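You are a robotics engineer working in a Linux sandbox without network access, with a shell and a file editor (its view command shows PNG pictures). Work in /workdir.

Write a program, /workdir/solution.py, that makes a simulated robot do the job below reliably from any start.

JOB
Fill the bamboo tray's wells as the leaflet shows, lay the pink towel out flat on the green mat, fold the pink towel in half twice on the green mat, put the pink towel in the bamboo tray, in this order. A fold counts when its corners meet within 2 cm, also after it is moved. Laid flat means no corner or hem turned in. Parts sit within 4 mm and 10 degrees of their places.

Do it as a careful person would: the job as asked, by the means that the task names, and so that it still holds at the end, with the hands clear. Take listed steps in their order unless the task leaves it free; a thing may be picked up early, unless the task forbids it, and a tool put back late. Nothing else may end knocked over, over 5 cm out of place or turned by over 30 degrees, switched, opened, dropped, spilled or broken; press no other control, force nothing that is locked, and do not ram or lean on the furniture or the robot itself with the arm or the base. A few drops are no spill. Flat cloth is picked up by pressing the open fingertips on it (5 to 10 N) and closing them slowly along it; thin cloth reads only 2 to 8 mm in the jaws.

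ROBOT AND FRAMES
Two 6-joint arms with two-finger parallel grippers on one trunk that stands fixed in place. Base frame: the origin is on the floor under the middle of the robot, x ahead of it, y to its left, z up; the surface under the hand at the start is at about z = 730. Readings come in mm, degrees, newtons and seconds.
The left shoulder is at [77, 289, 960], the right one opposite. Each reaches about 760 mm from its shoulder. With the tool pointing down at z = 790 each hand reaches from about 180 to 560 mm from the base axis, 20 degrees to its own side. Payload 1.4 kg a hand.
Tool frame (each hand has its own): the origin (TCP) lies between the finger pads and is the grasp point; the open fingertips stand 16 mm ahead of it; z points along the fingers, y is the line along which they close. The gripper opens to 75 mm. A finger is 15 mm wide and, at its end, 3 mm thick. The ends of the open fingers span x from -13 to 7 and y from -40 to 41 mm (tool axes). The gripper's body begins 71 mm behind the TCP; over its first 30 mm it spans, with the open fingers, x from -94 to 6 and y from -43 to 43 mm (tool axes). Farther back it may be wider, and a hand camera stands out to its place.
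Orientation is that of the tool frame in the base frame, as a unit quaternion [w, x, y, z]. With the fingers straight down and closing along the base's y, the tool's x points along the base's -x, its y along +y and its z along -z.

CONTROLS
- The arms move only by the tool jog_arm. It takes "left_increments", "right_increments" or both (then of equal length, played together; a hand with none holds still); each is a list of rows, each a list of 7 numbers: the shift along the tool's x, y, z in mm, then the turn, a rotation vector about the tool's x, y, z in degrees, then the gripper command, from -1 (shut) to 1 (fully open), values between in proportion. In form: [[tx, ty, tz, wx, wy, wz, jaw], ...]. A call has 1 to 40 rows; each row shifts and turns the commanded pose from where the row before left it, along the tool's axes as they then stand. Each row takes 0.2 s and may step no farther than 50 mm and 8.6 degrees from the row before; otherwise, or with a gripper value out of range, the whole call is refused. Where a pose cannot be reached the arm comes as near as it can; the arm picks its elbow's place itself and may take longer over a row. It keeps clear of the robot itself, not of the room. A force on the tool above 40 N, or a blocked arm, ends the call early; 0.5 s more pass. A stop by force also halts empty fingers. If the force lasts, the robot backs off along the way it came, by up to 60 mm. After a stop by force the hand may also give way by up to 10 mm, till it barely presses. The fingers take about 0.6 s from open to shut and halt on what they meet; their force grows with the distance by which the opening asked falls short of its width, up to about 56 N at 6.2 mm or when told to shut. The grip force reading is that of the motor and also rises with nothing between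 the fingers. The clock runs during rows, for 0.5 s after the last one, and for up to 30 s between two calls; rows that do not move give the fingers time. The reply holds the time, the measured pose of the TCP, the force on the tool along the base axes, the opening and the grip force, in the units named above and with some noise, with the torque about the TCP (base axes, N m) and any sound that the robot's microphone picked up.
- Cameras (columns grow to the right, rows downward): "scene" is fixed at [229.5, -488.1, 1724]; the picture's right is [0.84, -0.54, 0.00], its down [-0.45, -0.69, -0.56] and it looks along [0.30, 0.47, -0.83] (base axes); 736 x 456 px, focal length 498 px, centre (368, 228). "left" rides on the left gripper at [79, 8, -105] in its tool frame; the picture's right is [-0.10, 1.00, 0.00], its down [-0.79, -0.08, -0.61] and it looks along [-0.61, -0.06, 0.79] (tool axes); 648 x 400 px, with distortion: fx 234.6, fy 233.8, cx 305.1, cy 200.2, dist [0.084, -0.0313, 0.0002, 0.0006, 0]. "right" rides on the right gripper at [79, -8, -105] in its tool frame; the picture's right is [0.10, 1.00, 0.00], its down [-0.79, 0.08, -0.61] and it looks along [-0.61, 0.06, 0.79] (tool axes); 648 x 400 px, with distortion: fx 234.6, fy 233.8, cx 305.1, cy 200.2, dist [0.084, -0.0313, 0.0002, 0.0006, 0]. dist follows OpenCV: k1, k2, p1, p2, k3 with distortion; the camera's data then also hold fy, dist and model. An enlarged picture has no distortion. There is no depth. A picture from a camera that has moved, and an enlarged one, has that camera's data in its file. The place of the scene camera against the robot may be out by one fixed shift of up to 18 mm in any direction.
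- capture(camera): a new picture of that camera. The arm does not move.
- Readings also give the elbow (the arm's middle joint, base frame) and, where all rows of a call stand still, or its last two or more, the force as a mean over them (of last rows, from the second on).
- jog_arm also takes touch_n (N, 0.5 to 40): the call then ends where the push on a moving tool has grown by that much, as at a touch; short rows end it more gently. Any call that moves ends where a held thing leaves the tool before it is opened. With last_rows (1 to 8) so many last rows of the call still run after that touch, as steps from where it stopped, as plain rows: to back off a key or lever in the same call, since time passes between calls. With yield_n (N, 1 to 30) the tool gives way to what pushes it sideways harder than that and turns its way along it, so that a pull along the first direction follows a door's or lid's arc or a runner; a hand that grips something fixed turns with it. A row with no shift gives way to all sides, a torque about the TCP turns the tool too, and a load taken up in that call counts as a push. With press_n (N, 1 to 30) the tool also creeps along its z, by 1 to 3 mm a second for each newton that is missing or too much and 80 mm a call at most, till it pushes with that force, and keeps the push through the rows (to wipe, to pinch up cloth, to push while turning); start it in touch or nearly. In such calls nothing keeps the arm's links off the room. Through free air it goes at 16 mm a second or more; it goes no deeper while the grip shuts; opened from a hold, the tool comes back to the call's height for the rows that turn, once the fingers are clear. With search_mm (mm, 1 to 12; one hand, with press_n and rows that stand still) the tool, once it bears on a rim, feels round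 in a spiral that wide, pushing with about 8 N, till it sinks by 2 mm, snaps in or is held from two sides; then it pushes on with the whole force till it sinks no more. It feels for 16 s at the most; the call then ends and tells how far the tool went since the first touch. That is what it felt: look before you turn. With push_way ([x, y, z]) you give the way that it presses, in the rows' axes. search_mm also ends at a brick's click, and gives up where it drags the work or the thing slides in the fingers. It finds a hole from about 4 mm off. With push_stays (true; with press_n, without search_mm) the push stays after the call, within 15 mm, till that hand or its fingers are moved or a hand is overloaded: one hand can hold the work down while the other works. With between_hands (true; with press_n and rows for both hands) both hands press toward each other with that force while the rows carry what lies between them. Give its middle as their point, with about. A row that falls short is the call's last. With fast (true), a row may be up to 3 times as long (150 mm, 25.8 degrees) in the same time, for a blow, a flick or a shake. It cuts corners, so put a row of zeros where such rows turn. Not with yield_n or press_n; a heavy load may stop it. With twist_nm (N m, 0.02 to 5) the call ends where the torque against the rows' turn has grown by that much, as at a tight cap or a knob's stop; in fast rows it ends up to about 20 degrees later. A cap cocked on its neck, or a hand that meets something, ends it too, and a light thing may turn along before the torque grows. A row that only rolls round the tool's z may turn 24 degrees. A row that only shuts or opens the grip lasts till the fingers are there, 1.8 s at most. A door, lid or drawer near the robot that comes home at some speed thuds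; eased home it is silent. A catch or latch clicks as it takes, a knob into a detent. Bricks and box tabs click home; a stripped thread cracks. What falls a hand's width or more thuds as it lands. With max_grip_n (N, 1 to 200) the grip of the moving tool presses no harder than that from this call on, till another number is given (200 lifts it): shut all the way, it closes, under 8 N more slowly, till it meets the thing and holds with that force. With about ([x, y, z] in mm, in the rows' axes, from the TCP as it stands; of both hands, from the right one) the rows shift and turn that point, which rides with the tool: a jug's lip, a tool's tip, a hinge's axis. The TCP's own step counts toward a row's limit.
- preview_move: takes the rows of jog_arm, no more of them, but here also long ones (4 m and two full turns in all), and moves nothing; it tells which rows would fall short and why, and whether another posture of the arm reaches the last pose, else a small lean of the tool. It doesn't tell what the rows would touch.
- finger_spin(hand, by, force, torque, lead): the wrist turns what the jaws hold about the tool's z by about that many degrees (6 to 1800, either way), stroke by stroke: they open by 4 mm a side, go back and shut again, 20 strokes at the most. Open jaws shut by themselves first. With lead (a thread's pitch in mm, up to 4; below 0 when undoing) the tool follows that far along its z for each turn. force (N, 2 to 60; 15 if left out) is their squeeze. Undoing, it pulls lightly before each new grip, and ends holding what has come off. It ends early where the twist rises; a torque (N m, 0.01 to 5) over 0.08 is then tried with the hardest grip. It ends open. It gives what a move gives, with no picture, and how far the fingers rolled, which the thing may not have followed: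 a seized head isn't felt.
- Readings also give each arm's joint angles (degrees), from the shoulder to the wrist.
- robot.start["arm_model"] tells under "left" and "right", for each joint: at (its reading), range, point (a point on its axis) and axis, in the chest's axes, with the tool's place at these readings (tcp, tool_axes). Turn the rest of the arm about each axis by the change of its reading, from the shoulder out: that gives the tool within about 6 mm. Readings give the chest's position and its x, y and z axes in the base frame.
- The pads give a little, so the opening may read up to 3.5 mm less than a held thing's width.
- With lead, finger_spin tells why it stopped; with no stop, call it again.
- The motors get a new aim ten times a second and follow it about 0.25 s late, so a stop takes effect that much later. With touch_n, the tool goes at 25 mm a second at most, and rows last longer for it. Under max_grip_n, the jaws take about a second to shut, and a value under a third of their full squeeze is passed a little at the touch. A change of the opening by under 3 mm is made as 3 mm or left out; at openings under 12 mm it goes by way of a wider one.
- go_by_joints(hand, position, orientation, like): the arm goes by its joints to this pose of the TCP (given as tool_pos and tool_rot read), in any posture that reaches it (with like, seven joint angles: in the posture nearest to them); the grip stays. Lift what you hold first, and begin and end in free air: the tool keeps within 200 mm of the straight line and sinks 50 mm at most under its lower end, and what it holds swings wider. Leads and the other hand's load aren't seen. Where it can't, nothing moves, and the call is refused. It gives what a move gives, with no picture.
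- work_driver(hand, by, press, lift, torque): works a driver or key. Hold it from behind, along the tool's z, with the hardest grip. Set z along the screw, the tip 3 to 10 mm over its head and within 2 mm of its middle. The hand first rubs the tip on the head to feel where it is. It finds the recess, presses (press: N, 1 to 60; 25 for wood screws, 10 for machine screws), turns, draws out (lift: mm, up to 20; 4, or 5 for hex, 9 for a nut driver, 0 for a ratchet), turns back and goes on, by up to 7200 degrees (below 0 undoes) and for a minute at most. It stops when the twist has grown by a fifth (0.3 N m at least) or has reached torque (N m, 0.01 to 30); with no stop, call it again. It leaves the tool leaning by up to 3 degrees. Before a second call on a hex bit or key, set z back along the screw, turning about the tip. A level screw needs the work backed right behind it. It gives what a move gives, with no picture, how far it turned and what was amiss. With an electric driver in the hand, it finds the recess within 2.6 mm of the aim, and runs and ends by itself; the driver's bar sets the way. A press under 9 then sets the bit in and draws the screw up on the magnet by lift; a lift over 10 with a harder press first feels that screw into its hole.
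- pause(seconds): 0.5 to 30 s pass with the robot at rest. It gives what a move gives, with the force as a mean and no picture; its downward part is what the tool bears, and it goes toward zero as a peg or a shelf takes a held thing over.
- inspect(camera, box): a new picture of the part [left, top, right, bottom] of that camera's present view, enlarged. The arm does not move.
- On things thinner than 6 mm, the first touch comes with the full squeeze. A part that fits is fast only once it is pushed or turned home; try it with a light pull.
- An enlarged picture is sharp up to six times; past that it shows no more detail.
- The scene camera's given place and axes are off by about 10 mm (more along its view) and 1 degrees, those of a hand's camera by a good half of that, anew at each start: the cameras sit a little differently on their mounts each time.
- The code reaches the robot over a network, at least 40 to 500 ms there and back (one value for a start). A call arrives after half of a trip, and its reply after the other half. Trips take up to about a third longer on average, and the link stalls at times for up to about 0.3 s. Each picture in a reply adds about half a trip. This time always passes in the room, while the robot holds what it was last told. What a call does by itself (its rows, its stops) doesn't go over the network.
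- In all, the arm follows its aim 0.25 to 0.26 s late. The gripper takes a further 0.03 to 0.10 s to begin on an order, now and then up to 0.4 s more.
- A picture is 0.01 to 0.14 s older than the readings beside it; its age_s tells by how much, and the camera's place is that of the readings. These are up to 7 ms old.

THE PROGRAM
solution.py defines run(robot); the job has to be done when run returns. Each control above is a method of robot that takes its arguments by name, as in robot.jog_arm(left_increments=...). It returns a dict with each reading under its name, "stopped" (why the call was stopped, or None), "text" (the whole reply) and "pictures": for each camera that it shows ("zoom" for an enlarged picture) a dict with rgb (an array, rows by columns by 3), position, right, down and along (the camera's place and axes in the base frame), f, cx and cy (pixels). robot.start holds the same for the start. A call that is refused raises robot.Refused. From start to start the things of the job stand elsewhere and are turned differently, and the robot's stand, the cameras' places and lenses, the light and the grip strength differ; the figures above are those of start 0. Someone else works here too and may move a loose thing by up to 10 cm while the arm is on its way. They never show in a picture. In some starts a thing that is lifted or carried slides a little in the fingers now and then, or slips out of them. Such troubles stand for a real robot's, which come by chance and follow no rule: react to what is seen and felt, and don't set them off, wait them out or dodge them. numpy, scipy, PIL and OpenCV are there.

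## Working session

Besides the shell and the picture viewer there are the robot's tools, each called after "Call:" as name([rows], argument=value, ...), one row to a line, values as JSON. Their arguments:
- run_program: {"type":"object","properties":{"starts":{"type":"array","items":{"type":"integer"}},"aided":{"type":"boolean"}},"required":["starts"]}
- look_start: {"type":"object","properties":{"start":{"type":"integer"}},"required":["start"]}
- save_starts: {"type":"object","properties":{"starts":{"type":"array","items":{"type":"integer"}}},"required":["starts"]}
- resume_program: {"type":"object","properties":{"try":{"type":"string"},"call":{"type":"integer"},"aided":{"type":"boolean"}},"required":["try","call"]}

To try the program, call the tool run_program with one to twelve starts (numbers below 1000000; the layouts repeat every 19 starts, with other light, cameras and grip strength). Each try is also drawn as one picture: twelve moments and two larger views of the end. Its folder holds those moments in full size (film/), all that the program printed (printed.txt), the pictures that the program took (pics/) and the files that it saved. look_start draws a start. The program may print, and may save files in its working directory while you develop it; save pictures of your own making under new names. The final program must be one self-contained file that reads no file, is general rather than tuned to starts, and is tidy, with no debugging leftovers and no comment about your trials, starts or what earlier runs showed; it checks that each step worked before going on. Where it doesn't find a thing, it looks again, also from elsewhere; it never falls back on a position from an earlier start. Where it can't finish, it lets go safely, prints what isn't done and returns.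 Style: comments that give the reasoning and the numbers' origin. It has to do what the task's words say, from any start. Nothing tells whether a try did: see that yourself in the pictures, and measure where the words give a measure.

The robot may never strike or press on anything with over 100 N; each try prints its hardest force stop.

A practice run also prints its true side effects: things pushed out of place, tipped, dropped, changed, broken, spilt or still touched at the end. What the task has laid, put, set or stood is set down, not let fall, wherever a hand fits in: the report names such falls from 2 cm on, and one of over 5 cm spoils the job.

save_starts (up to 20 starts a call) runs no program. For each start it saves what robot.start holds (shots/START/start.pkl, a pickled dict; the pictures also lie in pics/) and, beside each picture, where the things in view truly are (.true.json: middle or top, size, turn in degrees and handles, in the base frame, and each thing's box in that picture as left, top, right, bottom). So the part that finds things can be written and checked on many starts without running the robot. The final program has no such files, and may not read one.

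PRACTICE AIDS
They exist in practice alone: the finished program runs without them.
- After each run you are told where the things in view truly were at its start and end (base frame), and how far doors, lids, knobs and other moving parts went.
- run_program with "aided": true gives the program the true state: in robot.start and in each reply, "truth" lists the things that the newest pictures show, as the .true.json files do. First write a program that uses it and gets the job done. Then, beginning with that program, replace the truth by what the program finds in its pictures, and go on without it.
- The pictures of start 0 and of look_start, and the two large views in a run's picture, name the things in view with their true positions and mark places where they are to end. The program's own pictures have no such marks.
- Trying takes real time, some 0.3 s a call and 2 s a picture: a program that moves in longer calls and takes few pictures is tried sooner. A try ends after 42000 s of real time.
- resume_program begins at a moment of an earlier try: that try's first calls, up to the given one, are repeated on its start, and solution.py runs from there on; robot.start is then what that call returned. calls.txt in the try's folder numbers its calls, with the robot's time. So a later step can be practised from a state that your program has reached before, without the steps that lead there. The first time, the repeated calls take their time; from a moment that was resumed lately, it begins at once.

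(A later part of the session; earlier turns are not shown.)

View /workdir/v/a.png

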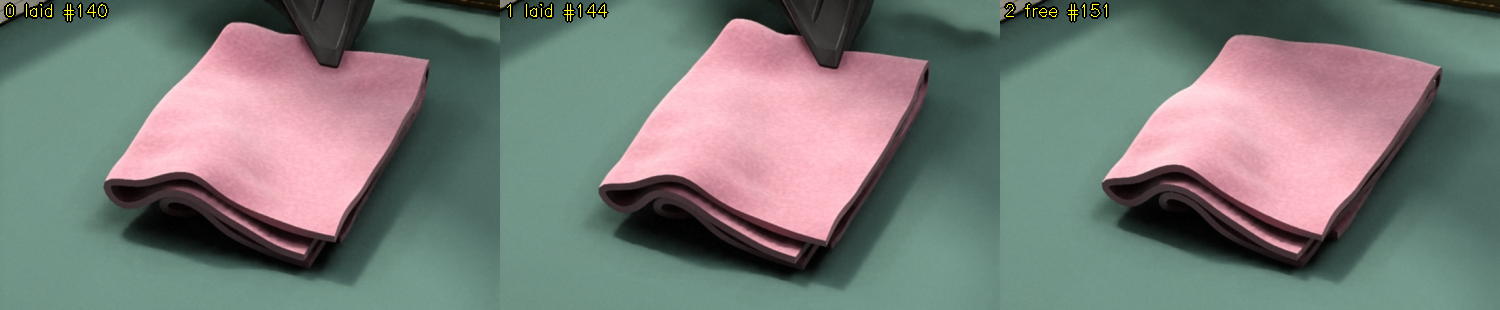

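```bash
cd /workdir && ls && wc -l *.py
```

```text
build.py
cv.py
dev.py
devhead.py
exp.py
exp_flat1.py
exphead.py
fit0.py
kv.py
layouts.pkl
lg
lib.py
montage.py
mv.py
p1_base.py
p2_see.py
p3_move.py
p5_towel.py
pics
poses.pkl
poses13.pkl
runs
shots
show.py
solution.py
start0
stats.py
t1.py
t10.py
t11.py
t12.py
t13.py
t14.py
t2.py
t3.py
t4.py
t5.py
t6.py
t7.py
t8.py
t9.py
v
xlib.py
    18 build.py
    22 cv.py
    27 dev.py
    51 devhead.py
    16 exp.py
    40 exp_flat1.py
    54 exphead.py
    84 fit0.py
    31 kv.py
  1142 lib.py
     9 montage.py
    12 mv.py
   136 p1_base.py
   476 p2_see.py
   334 p3_move.py
   192 p5_towel.py
    12 show.py
  1265 solution.py
    12 stats.py
    12 t1.py
    11 t10.py
    17 t11.py
     8 t12.py
    18 t13.py
     9 t14.py
    58 t2.py
    48 t3.py
    29 t4.py
    24 t5.py
    27 t6.py
    35 t7.py
    13 t8.py
    25 t9.py
    69 xlib.py
  4336 total
```

```bash
cd /workdir && cat p1_base.py p2_see.py
```

```text
import collections
import itertools
import math

import cv2
import numpy as np
from scipy import ndimage

# ---------------------------------------------------------------------------------------------
# Geometry. Millimetres, degrees and newtons; base frame unless a name says otherwise.
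# ---------------------------------------------------------------------------------------------

HANDS = ("left", "right")
X, Y, Z = np.eye(3)
MAT_Z = 730.0  # the table's height, from the job's text
TIP_AHEAD = 16.0  # the fingertips stand this far ahead of the TCP, from the job's text


class Trouble(Exception):
    """A step that cannot be finished; the text says why."""


def vec(*numbers):
    return np.array(numbers, float)


def length(v):
    return np.linalg.norm(v, axis=-1)


def unit(v):
    return v / (length(v)[..., None] + 1e-9)


def at_height(point, z):
    return vec(point[0], point[1], z)


def bearing(v):
    return math.degrees(math.atan2(v[1], v[0]))


def toward(angle):
    return vec(math.cos(math.radians(angle)), math.sin(math.radians(angle)), 0)


def wrap(angle, period=360.0):
    return (angle + period / 2) % period - period / 2


def ramp(x, zero, one):
    """0 at `zero`, 1 at `one`, linear between and flat outside."""
    return np.clip((x - zero) / (one - zero), 0, 1)


def turn(rotation_vector):
    return cv2.Rodrigues(np.radians(np.asarray(rotation_vector, float)))[0]


def turn_vector(rotation):
    """Inverse of turn(), for turns of less than half a circle."""
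    axis = (rotation - rotation.T)[[2, 0, 1], [1, 2, 0]] / 2
    return unit(axis) * math.degrees(math.atan2(length(axis), (np.trace(rotation) - 1) / 2))


def from_quaternion(q):
    angle = 2 * math.atan2(length(vec(*q[1:])), q[0])
    return turn(unit(vec(*q[1:])) * math.degrees(angle))


def attitude(heading, pitch=0.0, roll=0.0):
    """Tool axes with the fingers down and the hand's camera looking toward `heading`; then the
    fingertips are swung forward by `pitch` and toward the tool's +y by `roll`."""
    return turn(Z * heading) @ turn(Y * -pitch) @ turn(X * roll) @ np.diag([-1.0, 1.0, -1.0])


def leaning(rotation, way, angle):
    """`rotation` with the fingertips swung by `angle` toward the level direction `way`."""
    return turn(np.cross(unit(at_height(way, 0)), Z) * angle) @ rotation


def to_base(pose, points):
    """Points given in a flat frame (x, y, yaw) on the table, in the base frame."""
    return np.asarray(points, float) @ turn(Z * pose[2]).T + at_height(pose, 0)


def from_base(pose, points):
    return (np.asarray(points, float) - at_height(pose, 0)) @ turn(Z * pose[2])


# ---------------------------------------------------------------------------------------------
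# The arms. The links are the distances between the joint points of robot.start["arm_model"].
# ---------------------------------------------------------------------------------------------

ARM_BASE = {"left": vec(60, 300, 960), "right": vec(60, -300, 960)}
SHOULDER_OUT, UPPER_ARM, FOREARM, WRIST_LINK = 20.0, 264.0, vec(-60, 0, 245), 74.0
WRIST_TO_TCP = vec(44, 0, 166.2)
CAMERA_AT = {"left": vec(79, 8, -105), "right": vec(79, -8, -105)}
# The joints' ranges less a few degrees for the calibration offsets. The elbow is straight at 14
# degrees and is kept well short of that, where the arm would be weak along its length.
JOINT_LOW = vec(-135, -80, 26, -85, -80, -113)
JOINT_HIGH = vec(135, 110, 160, 85, 80, 113)


def forward(hand, q):
    """The TCP's place and axes at these joint angles."""
    axes = turn(Z * q[0])
    place = ARM_BASE[hand] + axes[:, 0] * SHOULDER_OUT
    for angle, link in zip(q[1:4], (Z * UPPER_ARM, FOREARM, Z * WRIST_LINK)):
        axes = axes @ turn(Y * angle)
        place = place + axes @ link
    axes = axes @ turn(X * q[4]) @ turn(Z * q[5])
    return place + axes @ WRIST_TO_TCP, axes


def inverse(hand, place, axes):
    """Joint angles for a pose, elbow up; a pose too far away gives a straight elbow."""
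    wrist = place - axes @ WRIST_TO_TCP - ARM_BASE[hand]
    yaw = bearing(wrist)
    m = turn(Z * -yaw) @ axes
    pitch = math.atan2(m[0, 2], m[2, 2]) % (2 * math.pi)
    out = math.hypot(wrist[0], wrist[1]) - SHOULDER_OUT - WRIST_LINK * math.sin(pitch)
    up = wrist[2] - WRIST_LINK * math.cos(pitch)
    forearm = math.hypot(FOREARM[0], FOREARM[2])
    bend = math.acos(max(-1, min(1, (out**2 + up**2 - UPPER_ARM**2 - forearm**2)
                                 / (2 * UPPER_ARM * forearm))))
    shoulder = math.atan2(out, up) - math.atan2(forearm * math.sin(bend),
                                                UPPER_ARM + forearm * math.cos(bend))
    elbow = bend - math.atan2(FOREARM[0], FOREARM[2])
    side, roll = math.asin(max(-1, min(1, -m[1, 2]))), math.atan2(m[1, 0], m[1, 1])
    return vec(yaw, *np.degrees([shoulder, elbow, pitch - shoulder - elbow, side, roll]))


def joint_room(q):
    """Degrees to the nearest joint limit; below zero the pose is out of reach."""
    return float(np.minimum(q - JOINT_LOW, JOINT_HIGH - q).min())


# ---------------------------------------------------------------------------------------------
# Pictures and colours
# ---------------------------------------------------------------------------------------------

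# Hulls in tool axes that hold a shut finger and the gripper's body as its own camera sees them.
FINGER_HULL = np.array([(8, -2, 18), (8, 6, 18), (-13, 6, 18), (8, -3, -71), (-94, -3, -71),
                        (8, 35, -60), (-40, 43, -60)], float)
BODY_HULL = np.array([(x, y, z) for x in (-94, 12) for y in (-62, 62) for z in (-62, -100)], float)


class Picture:
    """A picture, with the best known place and axes (right, down, along) of its camera."""

    def __init__(self, data, hand=None):
        self.rgb = cv2.GaussianBlur(np.asarray(data["rgb"], np.float32), (0, 0), 0.6)
        self.focal = vec(data["f"], data.get("fy", data["f"]))
        self.centre = vec(data["cx"], data["cy"])
        self.dist = data.get("dist")
        u, _, vt = np.linalg.svd(np.stack([data["right"], data["down"], data["along"]], 1))
        self.place, self.axes = vec(*data["position"]), u @ vt
        self.hand = hand
        self.size = vec(self.rgb.shape[1], self.rgb.shape[0])

    def project(self, points):
        """Pixels of the points; what is behind or far beside the camera lands off the picture."""
        local = (points - self.place) @ self.axes
        xy = local[..., :2] / np.maximum(local[..., 2:], 1e-3)
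        if self.dist is not None:
            k1, k2 = self.dist[:2]
            r2 = np.minimum((xy**2).sum(-1, keepdims=True), 2.9)  # the polynomial folds beyond
            xy = xy * (1 + k1 * r2 + k2 * r2**2)
        return np.clip(xy * self.focal + self.centre, -1e4, 1e4)

    def rays(self, pixels):
        xy = seen = (np.asarray(pixels, float) - self.centre) / self.focal
        if self.dist is not None:
            k1, k2 = self.dist[:2]
            for _ in range(8):
                r2 = np.minimum((xy**2).sum(-1, keepdims=True), 2.9)
                xy = seen / (1 + k1 * r2 + k2 * r2**2)
        return unit(xy @ self.axes[:, :2].T + self.axes[:, 2])

    def on_level(self, pixels, z):
        """Where the pixels' rays meet the height z."""
        rays = self.rays(pixels)
        return self.place + rays * (z - self.place[2]) / np.minimum(rays[..., 2:], -1e-3)

    def holds(self, pixels, margin=2):
        return ((pixels > margin) & (pixels < self.size - 1 - margin)).all(-1)

    def sample(self, pixels):
        """Colours at an array of pixels (two leading axes); black off the picture."""
        pixels = pixels.astype(np.float32)
        return cv2.remap(self.rgb, pixels[..., 0], pixels[..., 1], cv2.INTER_LINEAR)

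    def colours(self, points):
        return self.sample(self.project(points))

    def hand_mask(self, opening):
        """The pixels that the hand's own fingers and body may cover at this opening."""
        mask = np.zeros(self.rgb.shape[:2], np.uint8)
        finger = FINGER_HULL + Y * opening / 2
        for hull in (finger, finger * (1, -1, 1), BODY_HULL):
            pixels = self.project(self.tool[0] + hull @ self.tool[1].T)
            cv2.fillConvexPoly(mask, cv2.convexHull(np.int32(pixels.round())), 1)
        return mask > 0


def chroma(rgb):
    """ln(R/G), ln(B/G) and brightness. The ratios hardly change with the light: about
    (-0.3, -0.07) on the mat, (0.25, -0.5) on bamboo, (0.4, 0.13) on the towel and (0, -0.06) on
    the table, each give or take 0.08. The 6 added tames the grain in dark places."""
    rgb = rgb + 6
    return np.log(rgb[..., 0] / rgb[..., 1]), np.log(rgb[..., 2] / rgb[..., 1]), rgb.max(-1)


def is_mat(rgb):
    red, blue, light = chroma(rgb)
    return ramp(red, -0.07, -0.16) * ramp(blue, 0.25, 0.12) * ramp(light, 22, 40)


def is_wood(rgb):
    red, blue, light = chroma(rgb)
    return ramp(red, 0.03, 0.12) * ramp(blue, -0.2, -0.32) * ramp(light, 18, 32)


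def is_pale(rgb):
    red, blue, light = chroma(rgb)
    return ramp(abs(red), 0.16, 0.1) * ramp(abs(blue + 0.07), 0.25, 0.17) * ramp(light, 60, 95)


def is_pink(rgb):
    red, blue, light = chroma(rgb)
    return (ramp(red, 0.08, 0.18) * ramp(blue, -0.14, -0.05) * ramp(red - blue, -0.08, 0.02)
            * ramp(light, 22, 36))


def gain(brighter, darker):
    return brighter.sum(-1) / (darker.sum(-1) + 1)


def mat_border(inside, outside):
    return is_mat(inside) * is_pale(outside) * ramp(gain(outside, inside), 1.05, 1.25)


def tray_border(inside, outside):
    return is_wood(inside) * np.maximum(is_mat(outside), is_pale(outside))


def well_border(inside, outside):
    return (is_wood(outside) * ramp(gain(outside, inside), 1.12, 1.4)
            * ramp(chroma(inside)[1], -0.05, -0.2))


def find_borders(picture, pixels, normals, reach, border):
    """Searches along each outward normal, `reach` pixels either way, for the sharpest step whose
    two sides suit `border`. Gives which were found and how far out, to a part of a pixel."""
    steps = np.arange(-math.ceil(reach.max()) - 4, math.ceil(reach.max()) + 4.1, 0.5)
    line = picture.sample(pixels[:, None] + normals[:, None] * steps[None, :, None])
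    inside, outside = (line[:, 2:-14] + line[:, 4:-12]) / 2, (line[:, 14:-2] + line[:, 12:-4]) / 2
    steps = steps[8:-8]
    suits = border(inside, outside) * (abs(steps) <= reach[:, None])
    slope = ((line[:, 9:-7] - line[:, 7:-9]) * unit(outside - inside)).sum(-1)
    score = suits * np.maximum(slope, 0) * (1 - 0.3 * abs(steps) / reach[:, None])
    best, rows = np.clip(score.argmax(1), 1, len(steps) - 2), np.arange(len(pixels))
    before, peak, after = (slope[rows, best + k] for k in (-1, 0, 1))
    shift = np.clip(0.5 * (before - after) / np.minimum(before - 2 * peak + after, -1e-6), -1, 1)
    return (suits[rows, best] > 0.4) & (score[rows, best] > 0), steps[best] + 0.5 * shift


def outline_normals(picture, outline):
    """Pixels and outward unit normals of outline rows (point, tangent, inward direction)."""
    pixels = picture.project(outline[:, 0])
    tangent = picture.project(outline[:, 0] + outline[:, 1]) - pixels
    inward = picture.project(outline[:, 0] + outline[:, 2]) - pixels
    normals = unit(tangent[:, ::-1] * (-1, 1))
    return pixels, normals * np.where((normals * inward).sum(1) > 0, -1, 1)[:, None]


class Plan:
    """A grid on the table. Rows run along x and columns along y."""

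    def __init__(self, low, high, cell):
        self.low, self.cell = vec(*low[:2]), cell
        xs, ys = (np.arange(low[k], high[k], cell) for k in (0, 1))
        self.xy = np.stack(np.meshgrid(xs, ys, indexing="ij"), -1)

    def points(self, z):
        return np.concatenate([self.xy, np.full(self.xy.shape[:2] + (1,), z)], -1)

    def view(self, picture, z):
        return picture.colours(self.points(z))

    def share(self, pictures, z, tests):
        """For each colour test, its share of the votes that all the tests get in a cell. The
        robot's own black parts pass no test, so what they hide counts for nothing."""
        views = [self.view(picture, z) for picture in pictures]
        votes = [sum(test(view) for view in views) for test in tests]
        return [(v / np.maximum(sum(votes), 1)).astype(np.float32) for v in votes]

    def best_placement(self, layers, radius, yaws):
        """The (x, y, yaw) at which a pattern fits best, and its score in square millimetres.
        `layers` pairs a map with a function of (u, v) that weighs it around that place."""
        offsets = np.arange(-(radius // self.cell), radius // self.cell + 1) * self.cell
        dx, dy = np.meshgrid(offsets, offsets, indexing="ij")
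        best = (None, -np.inf)
        for yaw in yaws:
            c, s, _ = toward(yaw)
            u, v = c * dx + s * dy, c * dy - s * dx
            score = sum(cv2.filter2D(layer, -1, weight(u, v).astype(np.float32),
                                     borderType=cv2.BORDER_CONSTANT) for layer, weight in layers)
            cell = np.unravel_index(score.argmax(), score.shape)
            if score[cell] * self.cell**2 > best[1]:
                best = (vec(*self.xy[cell], yaw), score[cell] * self.cell**2)
        return best


def in_box(u, v, half_u, half_v):
    return 1.0 * ((abs(u) <= half_u) & (abs(v) <= half_v))


# ---------------------------------------------------------------------------------------------
# The mat and the tray, as measured in enlarged pictures. The tray's frame has u along the row of
# wells, from the first to the square one, and v from its middle toward the wells.
# ---------------------------------------------------------------------------------------------

MAT_HALF = (300.0, 440.0)
TRAY_HALF = (100.0, 165.0)
TRAY_FLOOR_Z, TRAY_RIM_Z, RACK_Z = 735.0, 749.0, 755.5  # the rack is the strip with the wells
RACK_FROM_V, WELL_V = 107.0, 136.0
WELL_U = (-77.5, -37.5, 2.5, 42.5, 80.7)
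WELL_RADIUS, SQUARE_WELL_HALF = 16.8, 13.5
LEAFLET_HALF = 210.0


def straight(start, end, inward, spacing):
    start, end = vec(*start), vec(*end)
    count = max(2, int(length(end - start) / spacing))
    points = start + (end - start) * (np.arange(count)[:, None] + 0.5) / count
    return np.stack(np.broadcast_arrays(points, unit(end - start), vec(*inward)), 1)


def circle(centre, radius, count):
    out = np.array([toward(a) for a in np.arange(count) * 360 / count])
    return np.stack([centre + radius * out, np.cross(Z, out), -out], 1)


def mat_outline():
    u, v = MAT_HALF
    return np.vstack([straight((s * u, -v, MAT_Z), (s * u, v, MAT_Z), -s * X, 10) for s in (-1, 1)]
                     + [straight((-u, s * v, MAT_Z), (u, s * v, MAT_Z), -s * Y, 10)
                        for s in (-1, 1)])


def tray_outline(eye):
    """From outside a wall its foot bounds the tray in the picture, from inside its top does."""
    u, v = TRAY_HALF
    parts = []
    for s in (-1, 1):
        rim, rack = (MAT_Z, MAT_Z) if s * eye[0] > u else (TRAY_RIM_Z, RACK_Z)
        parts += [straight((s * u, -v + 2, rim), (s * u, RACK_FROM_V - 12, rim), -s * X, 8),
                  straight((s * u, RACK_FROM_V + 2, rack), (s * u, v - 2, rack), -s * X, 5)]
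        z = MAT_Z if s * eye[1] > v else RACK_Z if s > 0 else TRAY_RIM_Z
        parts.append(straight((2 - u, s * v, z), (u - 2, s * v, z), -s * Y, 6))
    return np.vstack(parts)


def wells_outline():
    parts = [circle(vec(u, WELL_V, RACK_Z), WELL_RADIUS, 20) for u in WELL_U[:4]]
    centre, half = vec(WELL_U[4], WELL_V, RACK_Z), SQUARE_WELL_HALF
    for out, along in ((X, Y), (-X, Y), (Y, X), (-Y, X)):
        middle = centre + half * out
        parts.append(straight(middle - 11 * along, middle + 11 * along, -out, 4))
    return np.vstack(parts)


def placed(outline, pose):
    moved = outline @ turn(Z * pose[2]).T
    moved[:, 0, :2] += pose[:2]
    return moved


TABLE = Plan((60, -800), (1000, 800), 5)  # all that the arms could reach, and the mat beyond it


def largest_part(mask):
    labels, count = ndimage.label(mask)
    return labels == 1 + np.bincount(labels[mask] - 1).argmax() if count else mask


def find_mat(pictures, yaws):
    """The rectangle that holds all the green and has bare table just outside. Dark floor is
    grainy and may pass for green here and there, so specks are opened away."""
    mat, pale, _, _ = TABLE.share(pictures, MAT_Z, (is_mat, is_pale, is_wood, is_pink))
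    green = ndimage.binary_opening(mat > 0.6, np.ones((3, 3))).astype(np.float32)
    half_u, half_v = MAT_HALF

    def within(u, v):
        return in_box(u, v, half_u, half_v)

    def around(u, v):
        return in_box(u, v, half_u + 20, half_v + 20) - within(u, v)

    def edge(u, v):
        return within(u, v) - in_box(u, v, half_u - 20, half_v - 20)

    return TABLE.best_placement([(green, within), (pale, around), (mat, edge)], 550, yaws)[0]


def find_tray(pictures):
    """The tray's rectangle: bamboo within, mat or table around. Which end has the wells is
    left open."""
    mat, pale, wood, _ = TABLE.share(pictures, 742, (is_mat, is_pale, is_wood, is_pink))
    half_u, half_v = TRAY_HALF

    def within(u, v):
        return in_box(u, v, half_u, half_v)

    def around(u, v):
        return in_box(u, v, half_u + 30, half_v + 30) - within(u, v)

    pose, score = TABLE.best_placement(
        [(wood - mat - 0.5 * pale, within), (mat + 0.5 * pale - wood, around)],
        240, range(0, 180, 3))
    return pose if score > 0.45 * 4 * half_u * half_v else None


def find_leaflet(pictures):
    """The foot of the standing leaflet: mat before it, and beyond it (+u) paper instead."""
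    mat, pale, wood, _ = TABLE.share(pictures, MAT_Z, (is_mat, is_pale, is_wood, is_pink))
    green = cv2.morphologyEx(mat, cv2.MORPH_CLOSE, np.ones((3, 3)))
    before_far_edge = ndimage.binary_fill_holes(cv2.dilate(green, np.ones((1, 110))) > 0.5)
    paper = (pale + 0.3 * wood - mat) * before_far_edge
    pose, score = TABLE.best_placement(
        [(green, lambda u, v: in_box(u + 17.5, v, 15, LEAFLET_HALF)),
         (paper.astype(np.float32), lambda u, v: in_box(u - 17.5, v, 15, LEAFLET_HALF))],
        230, range(-40, 41, 2))
    return pose if score > 0.5 * 120 * LEAFLET_HALF else None


def find_fingertips(pictures):
    """Pixels of the two open fingertips in pictures of one and the same part of a hand camera's
    view. The fingers stay put while the room moves, so only they are dark in all of them."""
    light = cv2.GaussianBlur(np.max([p.rgb.max(-1) for p in pictures], 0), (0, 0), 1.0)
    finger = np.percentile(light[-40:], 15)
    labels, _ = ndimage.label(light < finger + 0.45 * (np.median(light[:60]) - finger))
    tips = []
    middle = light.shape[1] // 2
    for columns in (slice(0, middle), slice(middle, None)):
        bottom = labels[-3, columns]
        if not bottom.any():
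            return None
        rows, cols = np.nonzero(labels[:, columns] == np.bincount(bottom[bottom > 0]).argmax())
        tips.append((columns.start + cols[rows < rows.min() + 4].mean(), rows.min() - 0.5))
    return np.array(tips) if min(tip[1] for tip in tips) > 5 else None


# ---------------------------------------------------------------------------------------------
# Calibration. The readings are degrees off and the cameras sit up to 2 cm off their places, so
# one Kalman filter follows these errors together with the mat and the tray. Every picture adds
# the edges it shows.
# ---------------------------------------------------------------------------------------------

class Calibration:
    # Per hand: joint offsets, the camera's shift and turn on its mount, and the joints' play at
    # the latest picture. The spreads are those that fitting many views of the mat gives.
    SPREAD = vec(1, 1, 1, 1.2, 2, 3, 7, 7, 12, 0.6, 0.6, 0.6, 0.1, 0.12, 0.15, 0.25, 0.25, 0.25)
    FIRST = {"left": 0, "right": 18}
    MAT, TRAY = slice(36, 39), slice(39, 42)
    # The corner of an open fingertip that shows uppermost in the hand's camera, in tool axes.
    TIPS = np.array([(7.0, -39.0, 15.0), (7.0, 39.0, 15.0)])

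    def __init__(self, start):
        self.state = np.zeros(42)
        self.state[self.TRAY] = (-5000, 0, 0)  # out of all pictures until it is found
        self.cov = np.diag(np.r_[self.SPREAD, self.SPREAD, np.ones(6)] ** 2)
        self.mount = {}
        for hand in HANDS:
            camera = Picture(start["pictures"][hand])
            axes = from_quaternion(start[hand + "_tool_rot"])
            self.mount[hand] = ((camera.place - start[hand + "_tool_pos"]) @ axes,
                                axes.T @ camera.axes)

    @property
    def mat(self):
        return self.state[self.MAT]

    @property
    def tray(self):
        return self.state[self.TRAY]

    def offsets(self, hand, state=None):
        mine = (self.state if state is None else state)[self.FIRST[hand]:]
        return mine[:6] + mine[12:18]

    def camera_in_tool(self, hand, state=None):
        mine = (self.state if state is None else state)[self.FIRST[hand]:]
        place, axes = self.mount[hand]
        return place + axes @ mine[6:9], axes @ turn(mine[9:12])

    def take(self, data, hand):
        """A Picture from a hand's camera, with the joint angles that its stated place implies."""
        picture = Picture(data, hand)
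        place, axes = self.mount[hand]
        tool = picture.axes @ axes.T
        picture.joints = inverse(hand, picture.place - tool @ place, tool)
        self.pose(picture)
        return picture

    def pose(self, picture, state=None):
        """Gives the picture the camera and tool pose that the state implies."""
        picture.tool = forward(picture.hand, picture.joints + self.offsets(picture.hand, state))
        place, axes = self.camera_in_tool(picture.hand, state)
        picture.place = picture.tool[0] + picture.tool[1] @ place
        picture.axes = picture.tool[1] @ axes

    def forget(self, part, spread, value=None):
        """Starts a part of the state afresh, with no ties to the rest."""
        self.cov[part, :] = self.cov[:, part] = 0
        self.cov[part, part] = np.diag(vec(*spread) ** 2)
        if value is not None:
            self.state[part] = value

    def _slopes(self, picture, state, measure):
        """A measure of the picture and its derivatives by the state."""
        first = self.FIRST[picture.hand]
        self.pose(picture, state)
        value = measure(state)
        slopes = np.zeros((len(value), len(state)))
        for k in [*range(first, first + 12), *range(36, 42)]:
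            nudged = state.copy()
            nudged[k] += 0.01
            self.pose(picture, nudged)
            slopes[:, k] = (measure(nudged) - value) / 0.01
        slopes[:, first + 12:first + 18] = slopes[:, first:first + 6]
        self.pose(picture, state)
        return value, slopes

    def fit_fingertips(self, picture, tips):
        """Places the camera on its mount so that the fingertips show where they were seen."""
        def misfit(_):
            return (picture.project(picture.tool[0] + self.TIPS @ picture.tool[1].T) - tips).ravel()

        state, prior = self.state.copy(), np.linalg.inv(self.cov)
        noise = 0.4 * picture.focal[0] / 140  # 0.4 mm at the fingertips' distance
        for _ in range(4):
            value, slopes = self._slopes(picture, state, misfit)
            cov = np.linalg.inv(prior + slopes.T @ slopes / noise**2)
            state -= cov @ (slopes.T @ value / noise**2 + prior @ (state - self.state))
        change = state - self.state
        if change @ prior @ change > 40:
            return False
        self.state, self.cov = state, cov
        return True

    def _edges(self, picture, state, widest):
        """The outline points found in the picture within `widest` pixels of where the state puts
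        them: which outline each is on, how far off it is, how far it was sought, and its slopes."""
        self.pose(picture, state)
        outlines = [mat_outline(), tray_outline(from_base(state[self.TRAY], picture.place)),
                    wells_outline()]
        kinds = np.repeat(range(3), [len(o) for o in outlines])

        def rows(s):
            return np.vstack([placed(o, s[part]) for o, part
                              in zip(outlines, (self.MAT, self.TRAY, self.TRAY))])

        now = rows(state)
        pixels, normals = outline_normals(picture, now)
        _, slopes = self._slopes(picture, state,
                                 lambda s: (picture.project(rows(s)[:, 0]) * normals).sum(1))
        spread = np.sqrt(((slopes @ self.cov) * slopes).sum(1))
        # Never more than 60 mm away, or the leaflet's foot would pass for the mat's far edge.
        limit = abs(((picture.project(now[:, 0] + 60 * now[:, 2]) - pixels) * normals).sum(1))
        reach = np.clip(np.minimum(3.5 * spread, limit), 3, widest)
        # The wells look alike, so they wait until the search cannot stray to the next one.
        usable = picture.holds(pixels, 4) & ((kinds < 2) | (widest <= 6))
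        found, shift = np.zeros(len(kinds), bool), np.zeros(len(kinds))
        for kind, border in enumerate((mat_border, tray_border, well_border)):
            some = usable & (kinds == kind)
            if some.any():
                found[some], shift[some] = find_borders(picture, pixels[some], normals[some],
                                                        reach[some], border)
        return kinds[found], shift[found], reach[found], slopes[found]

    def observe(self, *pictures):
        """Fits the outlines of the mat, the tray and the wells to whole pictures, and keeps what
        that teaches if it is plausible. Gives how many points of each outline fitted. One picture
        is fitted finely; several at once are for a start from afar, and share one play."""
        for first in {self.FIRST[picture.hand] for picture in pictures}:
            self.forget(slice(first + 12, first + 18), self.SPREAD[12:], 0)
        state, prior = self.state.copy(), np.linalg.inv(self.cov)
        single = len(pictures) == 1
        # Neighbouring points err together, hence 1.5 pixels a point though each is good to 0.2.
        noise, fit = (1.5, 1.0) if single else (5.0, 2.0)
        for widest in (45, 25, 12, 6, 3, 3) if single else (45, 45, 30, 20, 12, 6, 4):
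            kinds, shift, reach, slopes = map(np.concatenate, zip(
                *[self._edges(picture, state, widest) for picture in pictures]))
            step, scale = np.zeros(len(state)), np.maximum(reach / 6, 0.6 * fit)
            for softer in (4, 2, 1, 1):  # points far off (shadows, things in front) count little
                weight = 1 / (1 + ((shift - slopes @ step) / (softer * scale)) ** 2) / noise**2
                cov = np.linalg.inv(prior + slopes.T @ (slopes * weight[:, None]))
                step = cov @ (slopes.T @ (weight * shift) - prior @ (state - self.state))
            state += step
        fitted = np.bincount(kinds[abs(shift - slopes @ step) < fit], minlength=3)
        change = state - self.state
        note("observe", len(pictures), fitted, len(kinds), round(change @ prior @ change, 1))  # DEV
        if change @ prior @ change < (60 if single else 120) and fitted.sum() >= 0.7 * len(kinds):
            self.state, self.cov = state, (cov + cov.T) / 2
        else:
            fitted[:] = 0
        for picture in pictures:
            self.pose(picture)
        return fitted
```

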